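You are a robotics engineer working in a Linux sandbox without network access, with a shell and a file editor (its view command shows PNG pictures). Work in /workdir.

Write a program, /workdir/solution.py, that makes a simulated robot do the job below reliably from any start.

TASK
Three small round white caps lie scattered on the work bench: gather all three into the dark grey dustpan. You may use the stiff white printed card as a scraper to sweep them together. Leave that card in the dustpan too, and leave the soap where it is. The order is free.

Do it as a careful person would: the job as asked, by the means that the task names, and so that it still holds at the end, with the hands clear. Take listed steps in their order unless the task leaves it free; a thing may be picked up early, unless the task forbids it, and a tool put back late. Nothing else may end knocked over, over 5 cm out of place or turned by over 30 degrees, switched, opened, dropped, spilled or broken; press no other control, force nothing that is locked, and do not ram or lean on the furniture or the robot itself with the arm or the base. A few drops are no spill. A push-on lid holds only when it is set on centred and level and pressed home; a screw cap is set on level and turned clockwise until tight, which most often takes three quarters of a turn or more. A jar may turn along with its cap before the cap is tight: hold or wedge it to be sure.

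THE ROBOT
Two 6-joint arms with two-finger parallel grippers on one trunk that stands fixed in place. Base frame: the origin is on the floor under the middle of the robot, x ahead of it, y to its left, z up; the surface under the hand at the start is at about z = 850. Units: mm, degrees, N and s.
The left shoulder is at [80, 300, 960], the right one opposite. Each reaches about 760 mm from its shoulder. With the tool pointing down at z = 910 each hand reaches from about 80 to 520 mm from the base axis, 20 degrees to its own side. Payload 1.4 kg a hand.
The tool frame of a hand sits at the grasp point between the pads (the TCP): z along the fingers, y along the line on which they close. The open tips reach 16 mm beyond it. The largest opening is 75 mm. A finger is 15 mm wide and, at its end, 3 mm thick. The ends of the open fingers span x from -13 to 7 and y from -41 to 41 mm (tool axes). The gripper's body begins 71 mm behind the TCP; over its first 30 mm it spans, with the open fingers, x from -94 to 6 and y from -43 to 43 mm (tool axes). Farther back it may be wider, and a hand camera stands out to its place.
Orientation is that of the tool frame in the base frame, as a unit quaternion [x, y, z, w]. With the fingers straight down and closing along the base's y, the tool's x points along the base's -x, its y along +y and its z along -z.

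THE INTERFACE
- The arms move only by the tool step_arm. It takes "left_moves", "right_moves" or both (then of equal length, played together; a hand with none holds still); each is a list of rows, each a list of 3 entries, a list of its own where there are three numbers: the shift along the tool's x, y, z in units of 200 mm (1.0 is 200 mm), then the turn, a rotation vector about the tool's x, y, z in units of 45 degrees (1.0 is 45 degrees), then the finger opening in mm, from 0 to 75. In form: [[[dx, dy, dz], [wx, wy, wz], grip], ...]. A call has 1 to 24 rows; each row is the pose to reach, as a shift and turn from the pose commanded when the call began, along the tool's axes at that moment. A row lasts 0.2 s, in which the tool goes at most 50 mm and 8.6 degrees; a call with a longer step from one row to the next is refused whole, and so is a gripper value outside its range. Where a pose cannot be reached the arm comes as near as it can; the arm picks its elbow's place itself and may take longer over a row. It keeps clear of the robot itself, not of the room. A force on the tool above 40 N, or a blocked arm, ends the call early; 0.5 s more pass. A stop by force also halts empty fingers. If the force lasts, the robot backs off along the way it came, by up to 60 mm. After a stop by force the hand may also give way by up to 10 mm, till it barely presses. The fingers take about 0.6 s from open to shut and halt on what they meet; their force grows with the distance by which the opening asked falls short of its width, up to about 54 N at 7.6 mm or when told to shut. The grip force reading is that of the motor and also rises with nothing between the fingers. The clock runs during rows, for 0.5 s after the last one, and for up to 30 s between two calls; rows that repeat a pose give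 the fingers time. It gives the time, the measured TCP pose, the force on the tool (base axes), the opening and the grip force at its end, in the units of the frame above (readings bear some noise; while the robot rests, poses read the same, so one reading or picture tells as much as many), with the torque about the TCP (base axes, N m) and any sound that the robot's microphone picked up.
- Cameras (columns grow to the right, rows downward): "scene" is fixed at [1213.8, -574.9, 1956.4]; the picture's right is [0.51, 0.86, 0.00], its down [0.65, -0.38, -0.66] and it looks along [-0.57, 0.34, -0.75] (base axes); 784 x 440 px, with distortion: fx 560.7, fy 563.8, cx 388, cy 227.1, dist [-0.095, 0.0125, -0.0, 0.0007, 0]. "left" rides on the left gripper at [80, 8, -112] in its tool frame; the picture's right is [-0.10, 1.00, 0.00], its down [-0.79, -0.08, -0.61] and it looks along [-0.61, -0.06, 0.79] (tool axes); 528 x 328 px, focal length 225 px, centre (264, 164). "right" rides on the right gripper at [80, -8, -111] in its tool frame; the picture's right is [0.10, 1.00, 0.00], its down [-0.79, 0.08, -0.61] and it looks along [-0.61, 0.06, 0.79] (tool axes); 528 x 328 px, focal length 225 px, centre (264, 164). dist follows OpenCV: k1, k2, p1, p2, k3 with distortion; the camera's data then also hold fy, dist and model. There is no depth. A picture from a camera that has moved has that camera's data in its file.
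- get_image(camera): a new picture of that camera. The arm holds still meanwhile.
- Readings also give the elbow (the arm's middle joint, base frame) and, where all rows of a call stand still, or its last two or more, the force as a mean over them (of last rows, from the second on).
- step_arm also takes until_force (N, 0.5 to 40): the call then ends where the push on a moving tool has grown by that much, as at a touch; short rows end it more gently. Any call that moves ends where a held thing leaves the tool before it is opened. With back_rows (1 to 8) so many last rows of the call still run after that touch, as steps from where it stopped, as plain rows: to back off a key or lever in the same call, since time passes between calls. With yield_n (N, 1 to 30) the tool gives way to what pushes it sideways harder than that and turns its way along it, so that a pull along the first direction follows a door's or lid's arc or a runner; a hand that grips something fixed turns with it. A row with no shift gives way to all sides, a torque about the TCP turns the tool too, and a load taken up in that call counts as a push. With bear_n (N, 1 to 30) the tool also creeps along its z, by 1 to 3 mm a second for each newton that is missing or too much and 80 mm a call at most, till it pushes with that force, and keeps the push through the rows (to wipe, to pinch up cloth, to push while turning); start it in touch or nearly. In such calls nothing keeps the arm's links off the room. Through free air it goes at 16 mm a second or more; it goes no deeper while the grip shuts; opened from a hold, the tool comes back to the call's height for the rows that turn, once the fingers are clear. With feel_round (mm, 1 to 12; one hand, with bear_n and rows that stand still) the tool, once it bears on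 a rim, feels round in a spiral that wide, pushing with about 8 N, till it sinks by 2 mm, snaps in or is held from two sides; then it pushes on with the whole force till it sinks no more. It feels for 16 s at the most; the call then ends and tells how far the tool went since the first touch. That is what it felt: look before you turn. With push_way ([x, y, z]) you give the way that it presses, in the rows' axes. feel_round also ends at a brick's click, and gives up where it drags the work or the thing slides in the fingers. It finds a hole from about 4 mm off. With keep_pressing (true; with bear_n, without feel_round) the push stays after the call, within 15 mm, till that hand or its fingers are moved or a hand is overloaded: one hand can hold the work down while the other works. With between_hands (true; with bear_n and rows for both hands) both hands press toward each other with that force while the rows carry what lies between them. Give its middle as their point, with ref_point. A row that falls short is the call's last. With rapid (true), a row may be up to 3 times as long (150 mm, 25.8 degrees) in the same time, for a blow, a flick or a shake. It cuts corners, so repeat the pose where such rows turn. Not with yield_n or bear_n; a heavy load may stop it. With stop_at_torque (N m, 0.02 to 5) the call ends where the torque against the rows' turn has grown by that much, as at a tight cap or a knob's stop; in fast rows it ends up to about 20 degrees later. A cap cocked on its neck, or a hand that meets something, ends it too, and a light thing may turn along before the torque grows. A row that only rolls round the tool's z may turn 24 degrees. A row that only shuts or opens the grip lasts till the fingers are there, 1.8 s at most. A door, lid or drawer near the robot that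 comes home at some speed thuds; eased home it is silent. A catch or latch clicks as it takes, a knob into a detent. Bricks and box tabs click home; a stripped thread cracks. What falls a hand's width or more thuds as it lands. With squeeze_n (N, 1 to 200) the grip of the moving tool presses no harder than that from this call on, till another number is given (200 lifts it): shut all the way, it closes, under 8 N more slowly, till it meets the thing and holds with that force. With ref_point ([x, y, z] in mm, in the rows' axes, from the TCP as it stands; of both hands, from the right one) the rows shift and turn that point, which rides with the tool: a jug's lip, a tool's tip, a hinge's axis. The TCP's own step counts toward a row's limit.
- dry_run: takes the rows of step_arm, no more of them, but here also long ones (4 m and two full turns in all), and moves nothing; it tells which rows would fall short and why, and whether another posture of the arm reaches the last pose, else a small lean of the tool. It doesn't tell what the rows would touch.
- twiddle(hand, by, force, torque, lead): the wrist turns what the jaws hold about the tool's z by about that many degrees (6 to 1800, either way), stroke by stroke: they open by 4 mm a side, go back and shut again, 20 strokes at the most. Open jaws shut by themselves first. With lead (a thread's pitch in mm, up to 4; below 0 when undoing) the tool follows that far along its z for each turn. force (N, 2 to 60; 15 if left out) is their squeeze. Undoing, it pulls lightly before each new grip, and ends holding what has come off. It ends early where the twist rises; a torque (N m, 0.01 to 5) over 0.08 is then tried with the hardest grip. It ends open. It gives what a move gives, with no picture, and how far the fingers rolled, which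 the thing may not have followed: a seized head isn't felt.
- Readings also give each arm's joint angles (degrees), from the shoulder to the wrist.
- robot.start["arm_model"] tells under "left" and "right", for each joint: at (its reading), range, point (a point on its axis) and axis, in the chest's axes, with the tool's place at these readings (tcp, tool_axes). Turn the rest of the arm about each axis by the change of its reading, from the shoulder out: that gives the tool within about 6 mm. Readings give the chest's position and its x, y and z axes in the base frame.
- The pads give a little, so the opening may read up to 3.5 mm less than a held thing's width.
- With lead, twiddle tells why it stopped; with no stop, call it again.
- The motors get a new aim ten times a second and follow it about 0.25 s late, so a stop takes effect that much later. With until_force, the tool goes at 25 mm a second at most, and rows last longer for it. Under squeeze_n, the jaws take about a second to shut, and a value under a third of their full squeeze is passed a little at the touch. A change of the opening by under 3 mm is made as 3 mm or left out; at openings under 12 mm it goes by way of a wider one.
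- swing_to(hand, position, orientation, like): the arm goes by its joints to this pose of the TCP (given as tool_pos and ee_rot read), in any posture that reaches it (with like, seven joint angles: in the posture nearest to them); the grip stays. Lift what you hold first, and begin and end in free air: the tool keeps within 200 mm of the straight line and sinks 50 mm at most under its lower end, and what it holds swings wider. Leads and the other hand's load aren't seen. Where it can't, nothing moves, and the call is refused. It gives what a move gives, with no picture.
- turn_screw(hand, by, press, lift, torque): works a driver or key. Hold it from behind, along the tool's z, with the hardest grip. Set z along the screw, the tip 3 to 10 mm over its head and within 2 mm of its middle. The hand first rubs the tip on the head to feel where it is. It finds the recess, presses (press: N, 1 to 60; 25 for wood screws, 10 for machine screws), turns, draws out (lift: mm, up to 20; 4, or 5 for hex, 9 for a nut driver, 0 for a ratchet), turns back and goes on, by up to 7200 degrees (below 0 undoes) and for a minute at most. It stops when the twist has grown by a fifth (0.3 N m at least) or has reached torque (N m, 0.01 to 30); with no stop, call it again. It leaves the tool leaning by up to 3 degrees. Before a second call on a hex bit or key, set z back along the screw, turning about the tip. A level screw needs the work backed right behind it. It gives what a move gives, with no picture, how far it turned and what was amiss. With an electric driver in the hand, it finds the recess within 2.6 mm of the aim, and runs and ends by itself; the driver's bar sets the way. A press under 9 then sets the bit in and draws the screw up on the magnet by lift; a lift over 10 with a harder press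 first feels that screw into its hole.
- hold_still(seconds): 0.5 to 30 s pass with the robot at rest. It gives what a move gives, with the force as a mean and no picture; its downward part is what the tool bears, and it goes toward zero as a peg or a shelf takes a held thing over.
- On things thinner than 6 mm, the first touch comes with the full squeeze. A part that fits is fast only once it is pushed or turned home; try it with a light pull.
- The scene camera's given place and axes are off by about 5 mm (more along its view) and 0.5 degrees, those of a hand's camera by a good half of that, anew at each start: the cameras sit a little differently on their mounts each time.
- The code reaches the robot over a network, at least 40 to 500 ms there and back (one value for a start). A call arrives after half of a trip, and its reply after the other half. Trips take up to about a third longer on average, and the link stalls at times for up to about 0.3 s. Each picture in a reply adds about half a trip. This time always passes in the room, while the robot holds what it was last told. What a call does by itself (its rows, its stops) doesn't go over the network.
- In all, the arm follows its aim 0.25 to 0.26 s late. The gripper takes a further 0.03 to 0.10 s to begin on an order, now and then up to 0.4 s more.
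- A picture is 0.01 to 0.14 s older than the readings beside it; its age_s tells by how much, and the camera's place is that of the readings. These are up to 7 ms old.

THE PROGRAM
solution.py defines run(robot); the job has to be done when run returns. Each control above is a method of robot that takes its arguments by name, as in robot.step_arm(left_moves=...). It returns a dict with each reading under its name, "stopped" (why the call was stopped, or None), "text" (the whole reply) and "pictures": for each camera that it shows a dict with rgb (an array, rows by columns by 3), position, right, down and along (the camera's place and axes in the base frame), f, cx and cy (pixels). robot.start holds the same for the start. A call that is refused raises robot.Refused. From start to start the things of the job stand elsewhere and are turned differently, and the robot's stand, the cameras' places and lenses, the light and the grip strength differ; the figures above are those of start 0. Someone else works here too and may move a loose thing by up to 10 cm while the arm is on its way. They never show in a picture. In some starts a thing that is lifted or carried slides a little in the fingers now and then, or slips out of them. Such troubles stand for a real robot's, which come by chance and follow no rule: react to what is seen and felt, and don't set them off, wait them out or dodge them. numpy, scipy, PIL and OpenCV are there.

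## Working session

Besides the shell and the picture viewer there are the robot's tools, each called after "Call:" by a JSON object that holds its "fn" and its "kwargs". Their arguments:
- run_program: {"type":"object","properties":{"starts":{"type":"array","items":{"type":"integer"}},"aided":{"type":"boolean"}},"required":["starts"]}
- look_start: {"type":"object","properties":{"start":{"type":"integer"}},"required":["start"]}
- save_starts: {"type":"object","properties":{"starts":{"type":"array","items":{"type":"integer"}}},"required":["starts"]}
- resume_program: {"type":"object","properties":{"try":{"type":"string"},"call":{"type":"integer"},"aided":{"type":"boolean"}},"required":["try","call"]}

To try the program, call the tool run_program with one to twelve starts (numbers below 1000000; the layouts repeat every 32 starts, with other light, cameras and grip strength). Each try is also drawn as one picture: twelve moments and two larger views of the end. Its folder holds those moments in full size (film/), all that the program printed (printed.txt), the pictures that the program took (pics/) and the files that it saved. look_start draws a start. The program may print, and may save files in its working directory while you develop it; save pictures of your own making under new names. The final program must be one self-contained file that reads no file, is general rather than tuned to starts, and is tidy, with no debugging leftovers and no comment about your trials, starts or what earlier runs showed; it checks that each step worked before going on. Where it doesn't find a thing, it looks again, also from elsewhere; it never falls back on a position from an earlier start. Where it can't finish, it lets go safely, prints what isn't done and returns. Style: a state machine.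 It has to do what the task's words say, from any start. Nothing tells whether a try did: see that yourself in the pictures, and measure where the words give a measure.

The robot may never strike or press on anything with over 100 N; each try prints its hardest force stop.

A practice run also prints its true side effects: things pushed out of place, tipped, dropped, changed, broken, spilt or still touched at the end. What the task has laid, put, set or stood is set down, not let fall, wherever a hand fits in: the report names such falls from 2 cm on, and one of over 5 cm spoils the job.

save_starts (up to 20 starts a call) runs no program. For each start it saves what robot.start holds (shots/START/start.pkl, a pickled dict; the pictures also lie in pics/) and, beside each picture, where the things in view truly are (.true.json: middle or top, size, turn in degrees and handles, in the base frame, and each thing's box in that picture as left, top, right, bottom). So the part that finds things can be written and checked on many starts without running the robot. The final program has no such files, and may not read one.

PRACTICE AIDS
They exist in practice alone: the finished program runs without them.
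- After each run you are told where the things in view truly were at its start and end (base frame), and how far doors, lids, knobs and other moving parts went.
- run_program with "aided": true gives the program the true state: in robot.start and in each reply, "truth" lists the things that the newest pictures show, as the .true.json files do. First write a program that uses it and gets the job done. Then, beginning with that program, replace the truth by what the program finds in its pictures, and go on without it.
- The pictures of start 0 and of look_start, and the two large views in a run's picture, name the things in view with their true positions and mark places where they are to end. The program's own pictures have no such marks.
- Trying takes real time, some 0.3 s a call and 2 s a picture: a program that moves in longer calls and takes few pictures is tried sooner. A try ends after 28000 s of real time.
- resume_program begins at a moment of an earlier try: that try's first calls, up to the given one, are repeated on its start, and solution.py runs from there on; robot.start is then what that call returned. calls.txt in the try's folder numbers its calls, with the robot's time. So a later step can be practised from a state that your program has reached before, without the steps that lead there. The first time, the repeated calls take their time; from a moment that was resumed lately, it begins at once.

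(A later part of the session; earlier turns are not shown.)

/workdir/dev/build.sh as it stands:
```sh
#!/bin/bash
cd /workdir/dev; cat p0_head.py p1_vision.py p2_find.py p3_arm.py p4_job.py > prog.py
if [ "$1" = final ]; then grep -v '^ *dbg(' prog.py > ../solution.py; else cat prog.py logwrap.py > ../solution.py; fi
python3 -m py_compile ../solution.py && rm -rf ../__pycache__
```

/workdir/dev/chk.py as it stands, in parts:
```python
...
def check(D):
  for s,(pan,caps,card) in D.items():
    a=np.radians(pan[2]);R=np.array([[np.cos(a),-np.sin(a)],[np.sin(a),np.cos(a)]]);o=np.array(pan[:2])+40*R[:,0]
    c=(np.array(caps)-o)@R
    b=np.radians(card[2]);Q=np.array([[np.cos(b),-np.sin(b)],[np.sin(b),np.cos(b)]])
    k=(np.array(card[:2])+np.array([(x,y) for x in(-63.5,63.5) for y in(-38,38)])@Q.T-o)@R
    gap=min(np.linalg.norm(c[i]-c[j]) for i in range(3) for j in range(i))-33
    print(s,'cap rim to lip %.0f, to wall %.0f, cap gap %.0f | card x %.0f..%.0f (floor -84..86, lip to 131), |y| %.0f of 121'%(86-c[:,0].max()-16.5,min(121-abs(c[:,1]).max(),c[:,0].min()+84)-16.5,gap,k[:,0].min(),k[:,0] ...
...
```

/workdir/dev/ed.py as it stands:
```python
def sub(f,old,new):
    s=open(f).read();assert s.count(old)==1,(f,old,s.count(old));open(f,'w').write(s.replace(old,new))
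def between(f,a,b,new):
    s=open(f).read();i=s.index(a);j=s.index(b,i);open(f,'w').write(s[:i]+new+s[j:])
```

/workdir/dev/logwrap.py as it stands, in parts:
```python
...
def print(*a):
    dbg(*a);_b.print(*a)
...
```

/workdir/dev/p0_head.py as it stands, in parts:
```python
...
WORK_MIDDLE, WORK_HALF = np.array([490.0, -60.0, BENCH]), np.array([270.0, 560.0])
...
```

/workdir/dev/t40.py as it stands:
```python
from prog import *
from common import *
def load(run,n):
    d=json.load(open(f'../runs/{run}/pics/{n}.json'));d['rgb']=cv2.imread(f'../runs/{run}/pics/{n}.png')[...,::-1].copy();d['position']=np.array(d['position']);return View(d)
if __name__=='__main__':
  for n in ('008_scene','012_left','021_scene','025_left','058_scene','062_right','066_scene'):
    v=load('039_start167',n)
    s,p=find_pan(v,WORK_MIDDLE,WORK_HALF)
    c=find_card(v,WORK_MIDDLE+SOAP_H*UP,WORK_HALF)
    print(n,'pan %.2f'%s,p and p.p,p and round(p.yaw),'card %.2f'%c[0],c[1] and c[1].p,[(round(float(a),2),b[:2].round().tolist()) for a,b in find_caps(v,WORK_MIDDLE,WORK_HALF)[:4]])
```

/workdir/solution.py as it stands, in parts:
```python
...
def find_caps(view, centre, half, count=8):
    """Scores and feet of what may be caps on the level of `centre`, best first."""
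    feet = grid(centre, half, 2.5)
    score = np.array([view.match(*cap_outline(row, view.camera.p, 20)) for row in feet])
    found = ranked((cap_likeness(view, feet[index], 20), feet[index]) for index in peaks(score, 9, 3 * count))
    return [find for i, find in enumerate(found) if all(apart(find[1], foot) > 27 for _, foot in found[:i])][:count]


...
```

Call:
{"fn": "run_program", "kwargs": {"starts": [191,192,193,194,195,196,197,198,200,201,202,203]}}

```text
start 191: the program ran to its end; ended at 198 s after 135 calls; force stops 0; side effects: none; picture: runs/042_start191/film.png
truly, at the start (base frame, mm): lime shampoo cap middle [460.0, -30.0, 860.0], turned 90.0 degrees; dustpan middle [517.0, -321.0, 882.0], turned 108.0 degrees; gummy bottle cap middle [610.0, 120.0, 860.0], turned 90.0 degrees; musk shampoo cap middle [480.0, 90.0, 860.0], turned 90.0 degrees; shelf care card middle [600.0, -20.0, 914.0], turned 90.0 degrees; shea soap box middle [600.0, -20.0, 882.0], turned 90.0 degrees; dusty rose soap pack middle [780.0, 195.0, 879.0], turned 90.0 degrees
truly, at the end (base frame, mm): lime shampoo cap middle [477.0, -259.0, 864.0], turned 60.0 degrees; dustpan middle [517.0, -321.0, 882.0], turned 108.0 degrees; gummy bottle cap middle [466.0, -311.0, 864.0], turned -35.0 degrees; musk shampoo cap middle [413.0, -281.0, 864.0], turned 65.0 degrees; shelf care card middle [549.0, -256.0, 854.0], turned 107.0 degrees
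truly, parts that move: stamp's sprung foot slides from 0 (shut) to 12 (open) mm: -0 at the start, -0 to -0 on the way, -0 at the end; scan key slides from 0 (shut) to 2 (open) mm: -0 at the start, -0 to -0 on the way, -0 at the end; kitchen scale tare button slides from 0 (shut) to 2 (open) mm: -0 at the start, -0 to -0 on the way, -0 at the end
Done: the three caps and the card lie in the dustpan.

start 192: the program ran to its end; ended at 228 s after 159 calls; force stops 0; side effects: none; picture: runs/042_start192/film.png
truly, at the start (base frame, mm): lime shampoo cap middle [410.0, 20.0, 860.0], turned 90.0 degrees; dustpan middle [474.0, -362.0, 882.0], turned 80.0 degrees; gummy bottle cap middle [560.0, 170.0, 860.0], turned 90.0 degrees; musk shampoo cap middle [430.0, 140.0, 860.0], turned 90.0 degrees; shelf care card middle [550.0, 30.0, 914.0], turned 90.0 degrees; shea soap box middle [550.0, 30.0, 882.0], turned 90.0 degrees; self-inking stamp middle [670.0, -470.0, 894.0], turned -90.0 degrees; stamp's sprung foot middle [670.0, -470.0, 869.0], slid to -0.0 (shut 0.0, open 12.0); dusty rose soap pack middle [730.0, 245.0, 879.0], turned 90.0 degrees; sticky herbal soap pack middle [730.0, -130.0, 878.0], turned 90.0 degrees; dusty lemon soap pack middle [740.0, 130.0, 878.0], turned 90.0 degrees; dusty aqua soap pack middle [720.0, 0.0, 878.0], turned 90.0 degrees
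truly, at the end (base frame, mm): lime shampoo cap middle [471.0, -288.0, 864.0], turned 49.0 degrees; dustpan middle [474.0, -361.0, 882.0], turned 80.0 degrees; gummy bottle cap middle [431.0, -329.0, 864.0], turned -75.0 degrees; musk shampoo cap middle [403.0, -274.0, 864.0], turned 39.0 degrees; shelf care card middle [535.0, -314.0, 854.0], turned 76.0 degrees
truly, parts that move: stamp's sprung foot slides from 0 (shut) to 12 (open) mm: -0 at the start, -0 to -0 on the way, -0 at the end; kitchen scale tare button slides from 0 (shut) to 2 (open) mm: -0 at the start, -0 to -0 on the way, -0 at the end; top pedestal drawer slides from 0 (shut) to 455 (open) mm: 0 at the start, 0 to 0 on the way, 0 at the end
Done: the three caps and the card lie in the dustpan.

start 193: the program ran to its end; ended at 276 s after 150 calls; force stops 0; side effects: none; picture: runs/042_start193/film.png
truly, at the start (base frame, mm): lime shampoo cap middle [410.0, 70.0, 860.0], turned 90.0 degrees; dustpan middle [482.0, -209.0, 882.0], turned -80.0 degrees; gummy bottle cap middle [560.0, 220.0, 860.0], turned 90.0 degrees; musk shampoo cap middle [430.0, 190.0, 860.0], turned 90.0 degrees; shelf care card middle [550.0, 80.0, 914.0], turned 90.0 degrees; shea soap box middle [550.0, 80.0, 882.0], turned 90.0 degrees; self-inking stamp middle [670.0, -420.0, 894.0], turned -90.0 degrees; stamp's sprung foot middle [670.0, -420.0, 869.0], slid to -0.0 (shut 0.0, open 12.0); dusty rose soap pack middle [730.0, 295.0, 879.0], turned 90.0 degrees; dusty lemon soap pack middle [740.0, 180.0, 878.0], turned 90.0 degrees; sticky herbal soap pack middle [730.0, -80.0, 878.0], turned 90.0 degrees; dusty aqua soap pack middle [720.0, 50.0, 878.0], turned 90.0 degrees
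truly, at the end (base frame, mm): lime shampoo cap middle [480.0, -281.0, 864.0], turned 47.0 degrees; dustpan middle [482.0, -208.0, 882.0], turned -80.0 degrees; gummy bottle cap middle [450.0, -230.0, 864.0], turned 74.0 degrees; musk shampoo cap middle [413.0, -294.0, 864.0], turned 97.0 degrees; shelf care card middle [542.0, -256.0, 854.0], turned 99.0 degrees
truly, parts that move: stamp's sprung foot slides from 0 (shut) to 12 (open) mm: -0 at the start, -0 to -0 on the way, -0 at the end; scan key slides from 0 (shut) to 2 (open) mm: -0 at the start, -0 to -0 on the way, -0 at the end; kitchen scale tare button slides from 0 (shut) to 2 (open) mm: -0 at the start, -0 to -0 on the way, -0 at the end; print key slides from 0 (shut) to 2 (open) mm: -0 at the start, -0 to -0 on the way, -0 at the end
Done: the three caps and the card lie in the dustpan.

start 194: the program ran to its end; ended at 190 s after 136 calls; force stops 0; side effects: none; picture: runs/042_start194/film.png
truly, at the start (base frame, mm): lime shampoo cap middle [410.0, 70.0, 860.0], turned 90.0 degrees; dustpan middle [486.0, -182.0, 882.0], turned 82.0 degrees; gummy bottle cap middle [560.0, 220.0, 860.0], turned 90.0 degrees; musk shampoo cap middle [430.0, 190.0, 860.0], turned 90.0 degrees; shelf care card middle [550.0, 80.0, 914.0], turned 90.0 degrees; shea soap box middle [550.0, 80.0, 882.0], turned 90.0 degrees; self-inking stamp middle [670.0, -420.0, 894.0], turned -90.0 degrees; stamp's sprung foot middle [670.0, -420.0, 869.0], slid to -0.0 (shut 0.0, open 12.0); dusty rose soap pack middle [730.0, 295.0, 879.0], turned 90.0 degrees; dusty lemon soap pack middle [740.0, 180.0, 878.0], turned 90.0 degrees; sticky herbal soap pack middle [730.0, -80.0, 878.0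], turned 90.0 degrees; dusty aqua soap pack middle [720.0, 50.0, 878.0], turned 90.0 degrees
truly, at the end (base frame, mm): lime shampoo cap middle [479.0, -113.0, 864.0], turned 70.0 degrees; dustpan middle [486.0, -182.0, 882.0], turned 82.0 degrees; gummy bottle cap middle [458.0, -164.0, 864.0], turned 110.0 degrees; musk shampoo cap middle [412.0, -101.0, 864.0], turned 36.0 degrees; shelf care card middle [546.0, -136.0, 854.0], turned 82.0 degrees
truly, parts that move: stamp's sprung foot slides from 0 (shut) to 12 (open) mm: -0 at the start, -0 to -0 on the way, -0 at the end; scan key slides from 0 (shut) to 2 (open) mm: -0 at the start, -0 to -0 on the way, -0 at the end
Done: the three caps and the card lie in the dustpan.

start 195: the program ran to its end; ended at 202 s after 137 calls; force stops 0; side effects: none; picture: runs/042_start195/film.png
truly, at the start (base frame, mm): lime shampoo cap middle [410.0, 70.0, 860.0], turned 90.0 degrees; dustpan middle [481.0, -204.0, 882.0], turned 77.0 degrees; gummy bottle cap middle [560.0, 220.0, 860.0], turned 90.0 degrees; musk shampoo cap middle [430.0, 190.0, 860.0], turned 90.0 degrees; shelf care card middle [550.0, 80.0, 914.0], turned 90.0 degrees; shea soap box middle [550.0, 80.0, 882.0], turned 90.0 degrees; dusty rose soap pack middle [730.0, 295.0, 879.0], turned 90.0 degrees; dusty lemon soap pack middle [740.0, 180.0, 878.0], turned 90.0 degrees; self-inking stamp middle [670.0, -420.0, 894.0], turned -90.0 degrees; stamp's sprung foot middle [670.0, -420.0, 869.0], slid to -0.0 (shut 0.0, open 12.0); dusty aqua soap pack middle [720.0, 50.0, 878.0], turned 90.0 degrees
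truly, at the end (base frame, mm): lime shampoo cap middle [481.0, -136.0, 864.0], turned 66.0 degrees; dustpan middle [481.0, -205.0, 882.0], turned 77.0 degrees; gummy bottle cap middle [415.0, -116.0, 864.0], turned 50.0 degrees; musk shampoo cap middle [436.0, -178.0, 864.0], turned 86.0 degrees; shelf care card middle [543.0, -163.0, 854.0], turned 78.0 degrees
truly, parts that move: stamp's sprung foot slides from 0 (shut) to 12 (open) mm: -0 at the start, -0 to -0 on the way, -0 at the end; scan key slides from 0 (shut) to 2 (open) mm: -0 at the start, -0 to -0 on the way, -0 at the end; kitchen scale tare button slides from 0 (shut) to 2 (open) mm: -0 at the start, -0 to -0 on the way, -0 at the end
solution.py:210: RuntimeWarning: invalid value encountered in divide
  toward = toward / distance
Done: the three caps and the card lie in the dustpan.

start 196: the program ran to its end; ended at 182 s after 124 calls; force stops 0; side effects: none; picture: runs/042_start196/film.png
truly, at the start (base frame, mm): lime shampoo cap middle [360.0, 20.0, 860.0], turned 90.0 degrees; dustpan middle [424.0, -285.0, 882.0], turned 77.0 degrees; gummy bottle cap middle [510.0, 170.0, 860.0], turned 90.0 degrees; musk shampoo cap middle [380.0, 140.0, 860.0], turned 90.0 degrees; shelf care card middle [500.0, 30.0, 914.0], turned 90.0 degrees; shea soap box middle [500.0, 30.0, 882.0], turned 90.0 degrees; dusty rose soap pack middle [680.0, 245.0, 879.0], turned 90.0 degrees; sticky herbal soap pack middle [680.0, -130.0, 878.0], turned 90.0 degrees; self-inking stamp middle [620.0, -470.0, 894.0], turned -90.0 degrees; stamp's sprung foot middle [620.0, -470.0, 869.0], slid to -0.0 (shut 0.0, open 12.0); dusty lemon soap pack middle [690.0, 130.0, 878.0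], turned 90.0 degrees; dusty aqua soap pack middle [670.0, 0.0, 878.0], turned 90.0 degrees; wad of shrink film middle [800.0, 303.0, 855.0], its own corners [[783.0, 291.0, 850.0], [818.0, 334.0, 858.0], [827.0, 312.0, 859.0], [775.0, 272.0, 852.0]], 24% lying open; scan key middle [800.0, -370.0, 879.0], slid to -0.0 (shut 0.0, open 2.0)
truly, at the end (base frame, mm): lime shampoo cap middle [425.0, -211.0, 864.0], turned 55.0 degrees; dustpan middle [423.0, -282.0, 882.0], turned 76.0 degrees; gummy bottle cap middle [396.0, -260.0, 864.0], turned 141.0 degrees; musk shampoo cap middle [357.0, -196.0, 864.0], turned 34.0 degrees; shelf care card middle [488.0, -240.0, 854.0], turned 75.0 degrees
truly, parts that move: stamp's sprung foot slides from 0 (shut) to 12 (open) mm: -0 at the start, -0 to -0 on the way, -0 at the end; scan key slides from 0 (shut) to 2 (open) mm: -0 at the start, -0 to -0 on the way, -0 at the end; kitchen scale tare button slides from 0 (shut) to 2 (open) mm: -0 at the start, -0 to -0 on the way, -0 at the end
Done: the three caps and the card lie in the dustpan.

start 197: the program ran to its end; ended at 169 s after 115 calls; force stops 0; side effects: none; picture: runs/042_start197/film.png
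truly, at the start (base frame, mm): lime shampoo cap middle [360.0, 20.0, 860.0], turned 90.0 degrees; dustpan middle [449.0, -227.0, 882.0], turned -90.0 degrees; gummy bottle cap middle [510.0, 170.0, 860.0], turned 90.0 degrees; musk shampoo cap middle [380.0, 140.0, 860.0], turned 90.0 degrees; shelf care card middle [500.0, 30.0, 914.0], turned 90.0 degrees; self-inking stamp middle [620.0, -470.0, 894.0], turned -90.0 degrees; stamp's sprung foot middle [620.0, -470.0, 869.0], slid to -0.0 (shut 0.0, open 12.0); dusty rose soap pack middle [680.0, 245.0, 879.0], turned 90.0 degrees; shea soap box middle [500.0, 30.0, 882.0], turned 90.0 degrees; sticky herbal soap pack middle [680.0, -130.0, 878.0], turned 90.0 degrees; dusty lemon soap pack middle [690.0, 130.0, 878.0], turned 90.0 degrees; dusty aqua soap pack middle [670.0, 0.0, 878.0], turned 90.0 degrees; scan key middle [800.0, -370.0, 879.0], slid to -0.0 (shut 0.0, open 2.0)
truly, at the end (base frame, mm): lime shampoo cap middle [430.0, -301.0, 864.0], turned 42.0 degrees; dustpan middle [449.0, -228.0, 882.0], turned -90.0 degrees; gummy bottle cap middle [397.0, -247.0, 864.0], turned -69.0 degrees; musk shampoo cap middle [365.0, -300.0, 864.0], turned 33.0 degrees; shelf care card middle [498.0, -288.0, 854.0], turned 90.0 degrees
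truly, parts that move: stamp's sprung foot slides from 0 (shut) to 12 (open) mm: -0 at the start, -0 to -0 on the way, -0 at the end; scan key slides from 0 (shut) to 2 (open) mm: -0 at the start, -0 to -0 on the way, -0 at the end
Done: the three caps and the card lie in the dustpan.

start 198: the program ran to its end; ended at 201 s after 136 calls; force stops 0; side effects: none; picture: runs/042_start198/film.png
truly, at the start (base frame, mm): lime shampoo cap middle [460.0, 70.0, 860.0], turned 90.0 degrees; dustpan middle [503.0, -374.0, 882.0], turned 78.0 degrees; gummy bottle cap middle [610.0, 220.0, 860.0], turned 90.0 degrees; musk shampoo cap middle [480.0, 190.0, 860.0], turned 90.0 degrees; shelf care card middle [600.0, 80.0, 914.0], turned 90.0 degrees; shea soap box middle [600.0, 80.0, 882.0], turned 90.0 degrees; dusty rose soap pack middle [780.0, 295.0, 879.0], turned 90.0 degrees; dusty lemon soap pack middle [790.0, 180.0, 878.0], turned 90.0 degrees; self-inking stamp middle [720.0, -420.0, 894.0], turned -90.0 degrees; stamp's sprung foot middle [720.0, -420.0, 869.0], slid to -0.0 (shut 0.0, open 12.0); dusty aqua soap pack middle [770.0, 50.0, 878.0], turned 90.0 degrees
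truly, at the end (base frame, mm): lime shampoo cap middle [508.0, -305.0, 864.0], turned 46.0 degrees; dustpan middle [505.0, -377.0, 882.0], turned 79.0 degrees; gummy bottle cap middle [475.0, -357.0, 864.0], turned 70.0 degrees; musk shampoo cap middle [434.0, -292.0, 864.0], turned 36.0 degrees; shelf care card middle [566.0, -330.0, 854.0], turned 78.0 degrees
truly, parts that move: stamp's sprung foot slides from 0 (shut) to 12 (open) mm: -0 at the start, -0 to -0 on the way, -0 at the end; scan key slides from 0 (shut) to 2 (open) mm: -0 at the start, -0 to -0 on the way, -0 at the end; top pedestal drawer slides from 0 (shut) to 455 (open) mm: 0 at the start, 0 to 0 on the way, 0 at the end
Done: the three caps and the card lie in the dustpan.

start 200: the program ran to its end; ended at 256 s after 156 calls; force stops 0; side effects: none; picture: runs/042_start200/film.png
truly, at the start (base frame, mm): lime shampoo cap middle [460.0, 170.0, 860.0], turned 90.0 degrees; dustpan middle [508.0, -281.0, 882.0], turned 73.0 degrees; gummy bottle cap middle [610.0, 320.0, 860.0], turned 90.0 degrees; musk shampoo cap middle [480.0, 290.0, 860.0], turned 90.0 degrees; shelf care card middle [600.0, 180.0, 914.0], turned 90.0 degrees; shea soap box middle [600.0, 180.0, 882.0], turned 90.0 degrees; dusty lemon soap pack middle [790.0, 280.0, 878.0], turned 90.0 degrees; dusty rose soap pack middle [780.0, 395.0, 879.0], turned 90.0 degrees; dusty aqua soap pack middle [770.0, 150.0, 878.0], turned 90.0 degrees; self-inking stamp middle [720.0, -320.0, 894.0], turned -90.0 degrees; stamp's sprung foot middle [720.0, -320.0, 869.0], slid to -0.0 (shut 0.0, open 12.0)
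truly, at the end (base frame, mm): lime shampoo cap middle [492.0, -208.0, 864.0], turned 44.0 degrees; dustpan middle [507.0, -281.0, 882.0], turned 73.0 degrees; gummy bottle cap middle [467.0, -246.0, 864.0], turned 90.0 degrees; musk shampoo cap middle [442.0, -191.0, 864.0], turned 15.0 degrees; shelf care card middle [558.0, -237.0, 854.0], turned 73.0 degrees
truly, parts that move: stamp's sprung foot slides from 0 (shut) to 12 (open) mm: -0 at the start, -0 to -0 on the way, -0 at the end; scan key slides from 0 (shut) to 2 (open) mm: -0 at the start, -0 to -0 on the way, -0 at the end; print key slides from 0 (shut) to 2 (open) mm: -0 at the start, -0 to -0 on the way, -0 at the end; top pedestal drawer slides from 0 (shut) to 455 (open) mm: 0 at the start, 0 to 0 on the way, 0 at the end
Done: the three caps and the card lie in the dustpan.

start 201: the program ran to its end; ended at 171 s after 114 calls; force stops 0; side effects: none; picture: runs/042_start201/film.png
truly, at the start (base frame, mm): lime shampoo cap middle [360.0, 20.0, 860.0], turned 90.0 degrees; dustpan middle [431.0, -234.0, 882.0], turned -95.0 degrees; gummy bottle cap middle [510.0, 170.0, 860.0], turned 90.0 degrees; musk shampoo cap middle [380.0, 140.0, 860.0], turned 90.0 degrees; shelf care card middle [500.0, 30.0, 914.0], turned 90.0 degrees; stamp's sprung foot middle [620.0, -470.0, 869.0], slid to -0.0 (shut 0.0, open 12.0); self-inking stamp middle [620.0, -470.0, 894.0], turned -90.0 degrees; dusty rose soap pack middle [680.0, 245.0, 879.0], turned 90.0 degrees; shea soap box middle [500.0, 30.0, 882.0], turned 90.0 degrees; sticky herbal soap pack middle [680.0, -130.0, 878.0], turned 90.0 degrees; dusty lemon soap pack middle [690.0, 130.0, 878.0], turned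 90.0 degrees; dusty aqua soap pack middle [670.0, 0.0, 878.0], turned 90.0 degrees; scan key middle [800.0, -370.0, 879.0], slid to -0.0 (shut 0.0, open 2.0)
truly, at the end (base frame, mm): lime shampoo cap middle [408.0, -304.0, 864.0], turned 44.0 degrees; dustpan middle [432.0, -234.0, 882.0], turned -95.0 degrees; gummy bottle cap middle [336.0, -299.0, 864.0], turned 42.0 degrees; musk shampoo cap middle [376.0, -248.0, 864.0], turned 146.0 degrees; shelf care card middle [478.0, -299.0, 854.0], turned 84.0 degrees
truly, parts that move: stamp's sprung foot slides from 0 (shut) to 12 (open) mm: -0 at the start, -0 to -0 on the way, -0 at the end; scan key slides from 0 (shut) to 2 (open) mm: -0 at the start, -0 to -0 on the way, -0 at the end; kitchen scale tare button slides from 0 (shut) to 2 (open) mm: -0 at the start, -0 to -0 on the way, -0 at the end
Done: the three caps and the card lie in the dustpan.

start 202: the program ran to its end; ended at 180 s after 128 calls; force stops 0; side effects: none; picture: runs/042_start202/film.png
truly, at the start (base frame, mm): lime shampoo cap middle [410.0, -30.0, 860.0], turned 90.0 degrees; dustpan middle [473.0, -417.0, 882.0], turned 83.0 degrees; gummy bottle cap middle [560.0, 120.0, 860.0], turned 90.0 degrees; musk shampoo cap middle [430.0, 90.0, 860.0], turned 90.0 degrees; shelf care card middle [550.0, -20.0, 914.0], turned 90.0 degrees; shea soap box middle [550.0, -20.0, 882.0], turned 90.0 degrees; self-inking stamp middle [670.0, -520.0, 894.0], turned -90.0 degrees; stamp's sprung foot middle [670.0, -520.0, 869.0], slid to -0.0 (shut 0.0, open 12.0); dusty rose soap pack middle [730.0, 195.0, 879.0], turned 90.0 degrees; sticky herbal soap pack middle [730.0, -180.0, 878.0], turned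 90.0 degrees; dusty aqua soap pack middle [720.0, -50.0, 878.0], turned 90.0 degrees; dusty lemon soap pack middle [740.0, 80.0, 878.0], turned 90.0 degrees
truly, at the end (base frame, mm): lime shampoo cap middle [464.0, -343.0, 864.0], turned 47.0 degrees; dustpan middle [473.0, -417.0, 882.0], turned 83.0 degrees; gummy bottle cap middle [428.0, -387.0, 864.0], turned -32.0 degrees; musk shampoo cap middle [396.0, -335.0, 864.0], turned 42.0 degrees; shelf care card middle [530.0, -366.0, 854.0], turned 82.0 degrees
truly, parts that move: stamp's sprung foot slides from 0 (shut) to 12 (open) mm: -0 at the start, -0 to -0 on the way, -0 at the end; scan key slides from 0 (shut) to 2 (open) mm: -0 at the start, -0 to -0 on the way, -0 at the end; kitchen scale tare button slides from 0 (shut) to 2 (open) mm: -0 at the start, -0 to -0 on the way, -0 at the end
Done: the three caps and the card lie in the dustpan.

start 203: the program ran to its end; ended at 187 s after 118 calls; force stops 0; side effects: none; picture: runs/042_start203/film.png
truly, at the start (base frame, mm): lime shampoo cap middle [410.0, -30.0, 860.0], turned 90.0 degrees; dustpan middle [500.0, -358.0, 882.0], turned 90.0 degrees; gummy bottle cap middle [560.0, 120.0, 860.0], turned 90.0 degrees; musk shampoo cap middle [430.0, 90.0, 860.0], turned 90.0 degrees; shelf care card middle [550.0, -20.0, 914.0], turned 90.0 degrees; shea soap box middle [550.0, -20.0, 882.0], turned 90.0 degrees; sticky herbal soap pack middle [730.0, -180.0, 878.0], turned 90.0 degrees; self-inking stamp middle [670.0, -520.0, 894.0], turned -90.0 degrees; stamp's sprung foot middle [670.0, -520.0, 869.0], slid to -0.0 (shut 0.0, open 12.0); dusty rose soap pack middle [730.0, 195.0, 879.0], turned 90.0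 degrees; dusty aqua soap pack middle [720.0, -50.0, 878.0], turned 90.0 degrees; dusty lemon soap pack middle [740.0, 80.0, 878.0], turned 90.0 degrees
truly, at the end (base frame, mm): lime shampoo cap middle [481.0, -286.0, 864.0], turned 54.0 degrees; dustpan middle [500.0, -358.0, 882.0], turned 90.0 degrees; gummy bottle cap middle [449.0, -335.0, 864.0], turned -46.0 degrees; musk shampoo cap middle [414.0, -284.0, 864.0], turned 47.0 degrees; shelf care card middle [551.0, -303.0, 854.0], turned 89.0 degrees
truly, parts that move: stamp's sprung foot slides from 0 (shut) to 12 (open) mm: -0 at the start, -0 to -0 on the way, -0 at the end; scan key slides from 0 (shut) to 2 (open) mm: -0 at the start, -0 to -0 on the way, -0 at the end; kitchen scale tare button slides from 0 (shut) to 2 (open) mm: -0 at the start, -0 to -0 on the way, -0 at the end
Done: the three caps and the card lie in the dustpan.
```

```bash
cd /workdir/dev; PYTHONPATH=. python3 - <<'E'
from chk import check
check({
191:((517,-321,108),[(477,-259),(466,-311),(413,-281)],(549,-256,107)),
192:((474,-361,80),[(471,-288),(431,-329),(403,-274)],(535,-314,76)),
193:((482,-208,-80),[(480,-281),(450,-230),(413,-294)],(542,-256,99)),
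194:((486,-182,82),[(479,-113),(458,-164),(412,-101)],(546,-136,82)),
195:((481,-205,77),[(481,-136),(415,-116),(436,-178)],(543,-163,78)),
196:((423,-282,76),[(425,-211),(396,-260),(357,-196)],(488,-240,75)),
197:((449,-228,-90),[(430,-301),(397,-247),(365,-300)],(498,-288,90)),
198:((505,-377,79),[(508,-305),(475,-357),(434,-292)],(566,-330,78)),
200:((507,-281,73),[(492,-208),(467,-246),(442,-191)],(558,-237,73)),
201:((432,-234,-95),[(408,-304),(336,-299),(376,-248)],(478,-299,84)),
202:((473,-417,83),[(464,-343),(428,-387),(396,-335)],(530,-366,82)),
203:((500,-358,90),[(481,-286),(449,-335),(414,-284)],(551,-303,89))})
E
python3 - <<'E'
import json,glob
for f in sorted(glob.glob('/workdir/runs/042_start195/pics/*.json')):
    d=json.load(open(f));p=d['position']
    if 'scene' not in f and all(abs(v/2.5-round(v/2.5))<1e-6 for v in p[:2]) or f.endswith('000_scene.json'):print(f[-15:],p)
E
grep -l Warning ../runs/*/printed.txt; grep -n "toward = " p1_vision.py p0_head.py p2_find.py; grep -n " / " ../solution.py | grep -v "/ 2\b" | cut -c1-150
```

```text
191 cap rim to lip 38, to wall 18, cap gap 20 | card x -52..76 (floor -84..86, lip to 131), |y| 90 of 121
192 cap rim to lip 36, to wall 19, cap gap 24 | card x -49..83 (floor -84..86, lip to 131), |y| 94 of 121
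193 cap rim to lip 37, to wall 22, cap gap 26 | card x -46..82 (floor -84..86, lip to 131), |y| 90 of 121
194 cap rim to lip 40, to wall 20, cap gap 22 | card x -50..77 (floor -84..86, lip to 131), |y| 91 of 121
195 cap rim to lip 38, to wall 20, cap gap 29 | card x -49..79 (floor -84..86, lip to 131), |y| 90 of 121
196 cap rim to lip 40, to wall 20, cap gap 24 | card x -48..81 (floor -84..86, lip to 131), |y| 92 of 121
197 cap rim to lip 36, to wall 20, cap gap 29 | card x -44..84 (floor -84..86, lip to 131), |y| 87 of 121
198 cap rim to lip 38, to wall 19, cap gap 29 | card x -46..82 (floor -84..86, lip to 131), |y| 90 of 121
200 cap rim to lip 42, to wall 16, cap gap 12 | card x -47..80 (floor -84..86, lip to 131), |y| 74 of 121
201 cap rim to lip 36, to wall 15, cap gap 31 | card x -43..85 (floor -84..86, lip to 131), |y| 91 of 121
202 cap rim to lip 37, to wall 18, cap gap 24 | card x -47..82 (floor -84..86, lip to 131), |y| 89 of 121
203 cap rim to lip 36, to wall 18, cap gap 26 | card x -49..79 (floor -84..86, lip to 131), |y| 90 of 121
/000_scene.json [687.5, 410.0, 1763.7]
../runs/042_start195/printed.txt
p0_head.py:207:    toward = eye - feet
p0_head.py:208:    toward = toward - (toward @ up)[..., None] * up
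p0_head.py:210:    toward = toward / distance
62:    x, y = (np.arange(-int(h / step), int(h / step) + 1) * step for h in np.broadcast_to(half, 2))
67:    angle = np.arange(count) * 2 * np.pi / count
109:        n = max(1, int(np.ceil(max(np.linalg.norm(b.p - a.p) / step, np.degrees(np.linalg.norm(spin)) / degrees))))
110:        out += [Pose(a.p + (b.p - a.p) * i / n, a.R @ turn(spin * i / n)) for i in range(1, n + 1)]
131:            share = np.linspace(0, 1, int(np.linalg.norm(b - a, axis=-1).max() / step + 0.7) + 1)
172:        n = max(2, round(length / step))
173:        points.append(a + np.outer((np.arange(n) + 0.5) / n, b - a))
174:        tangents.append(np.tile((b - a) / length, (n, 1)))
210:    toward = toward / distance
212:    rim = (np.arange(count) + 0.5) * 2 * np.pi / count
215:    limb = np.arccos(min(0.9, CAP_R / distance.mean()))
238:        self.gradient = np.dstack([cv2.Sobel(self.grey, -1, *d) for d in ((1, 0), (0, 1))]) / 8
257:        xy = np.clip(local[..., :2] / np.maximum(local[..., 2:], 1e-3), -1.5, 1.5)
296:        return (agree - (power - across ** 2)) / (power + self.noise ** 2), self.sample(self.open, pixels)
301:        return (agree * seen).sum(-1) / np.maximum(seen.sum(-1), least * len(signs))
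316:            best = (strength * np.exp(-0.25 * (steps / reach) ** 2)).argmax(1)
319:            weight = peak / np.hypot(peak, 2 * self.noise) * (best > 0) * (best < len(steps) - 1)
324:                error = ((self.project(model(y)[0]) - edge) * normal).sum(1) / scale
325:                return np.r_[weight * error / (1 + error ** 2) ** 0.35, y / spread]
420:    return foot + ray / ray[2] * (z - foot[2])
431:        kernel = (part / part.sum()).astype(np.float32)
433:        return cv2.filter2D(grey * seen, -1, kernel, borderType=cv2.BORDER_CONSTANT) / (share + 1e-3), share
442:            steps.append(np.where(part > 0.3, np.tanh((inner - outer) / contrast), 0.3))
443:        score = np.mean(steps, 0) + 0.5 * np.min(steps, 0) + np.minimum((inner - limit) / contrast, 0)
531:            reach = np.min((CARD_HALF - SOAP_HALF) / np.maximum(np.abs(eye - foot)[:2], 1e-6))
634:            joints = np.clip(joints + step * min(1, 0.5 / np.abs(step).max()), *self.limits.T)
692:            moves = [[(self.aim.to_local(pose.p) / 200).tolist(),
693:                      (np.degrees(rotation_vector(self.aim.R.T @ pose.R)) / 45).tolist(), float(grip)]
800:    return (ROOMY - np.minimum(gap, ROOMY)) ** 2 / 8
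871:            spin = turn(there / max(there + onward, 1) * rotation_vector(start.R.T @ end.R))
878:    side = np.cross(UP, end.p - start.p) / max(apart(end.p, start.p), 1)
898:    high = Pose(grasp.p, turn(np.radians(20) * across / np.linalg.norm(across)) @ grasp.R).backed(85).shifted(15 * UP)
1068:                    same[0] += (1 - same[0]) * (score - CHANCE) / (1 - CHANCE)
```

```bash
cd /workdir/dev; PYTHONPATH=. python3 - <<'E'
from ed import *
sub('p0_head.py','''    toward = eye - feet
    toward = toward - (toward @ up)[..., None] * up
''','''    toward = eye - feet
    # The nudge gives a direction to a cap that stands right under the eye.
    toward = toward - (toward @ up)[..., None] * up + (1e-6, 0, 0)
''')
E
./build.sh final; diff ../solution.py attic/final_v7.py; grep -c dbg ../solution.py
python3 -W error - <<'E'
from t40 import *
v=load('042_start195','008_scene')
print([(round(float(a),2),b[:2].tolist()) for a,b in find_caps(v,WORK_MIDDLE,WORK_HALF)[:5]])
E
cp ../solution.py attic/final_v8.py; md5sum ../solution.py; python3 -m pyflakes ../solution.py 2>&1 | head; grep -nE "open\(|pickle|truth|start [0-9]|TODO" ../solution.py
```

```text
208,209c208
<     # The nudge gives a direction to a cap that stands right under the eye.
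<     toward = toward - (toward @ up)[..., None] * up + (1e-6, 0, 0)
---
>     toward = toward - (toward @ up)[..., None] * up
0
[(0.89, [407.5, 62.5]), (0.87, [430.0, 185.0]), (0.8, [560.0, 215.0]), (0.45, [297.5, 87.5]), (0.45, [257.5, 57.5])]
b931b94b3b17e6a1e3a5010c20aeef11  ../solution.py
python3.13: No module named pyflakes
Exception ignored in: <_io.FileIO name='../runs/042_start195/pics/008_scene.json' mode='rb' closefd=True>
Traceback (most recent call last):
  File "/workdir/dev/t40.py", line 4, in load
    d=json.load(open(f'../runs/{run}/pics/{n}.json'));d['rgb']=cv2.imread(f'../runs/{run}/pics/{n}.png')[...,::-1].copy();d['position']=np.array(d['position']);return View(d)
ResourceWarning: unclosed file <_io.TextIOWrapper name='../runs/042_start195/pics/008_scene.json' mode='r' encoding='UTF-8'>
```

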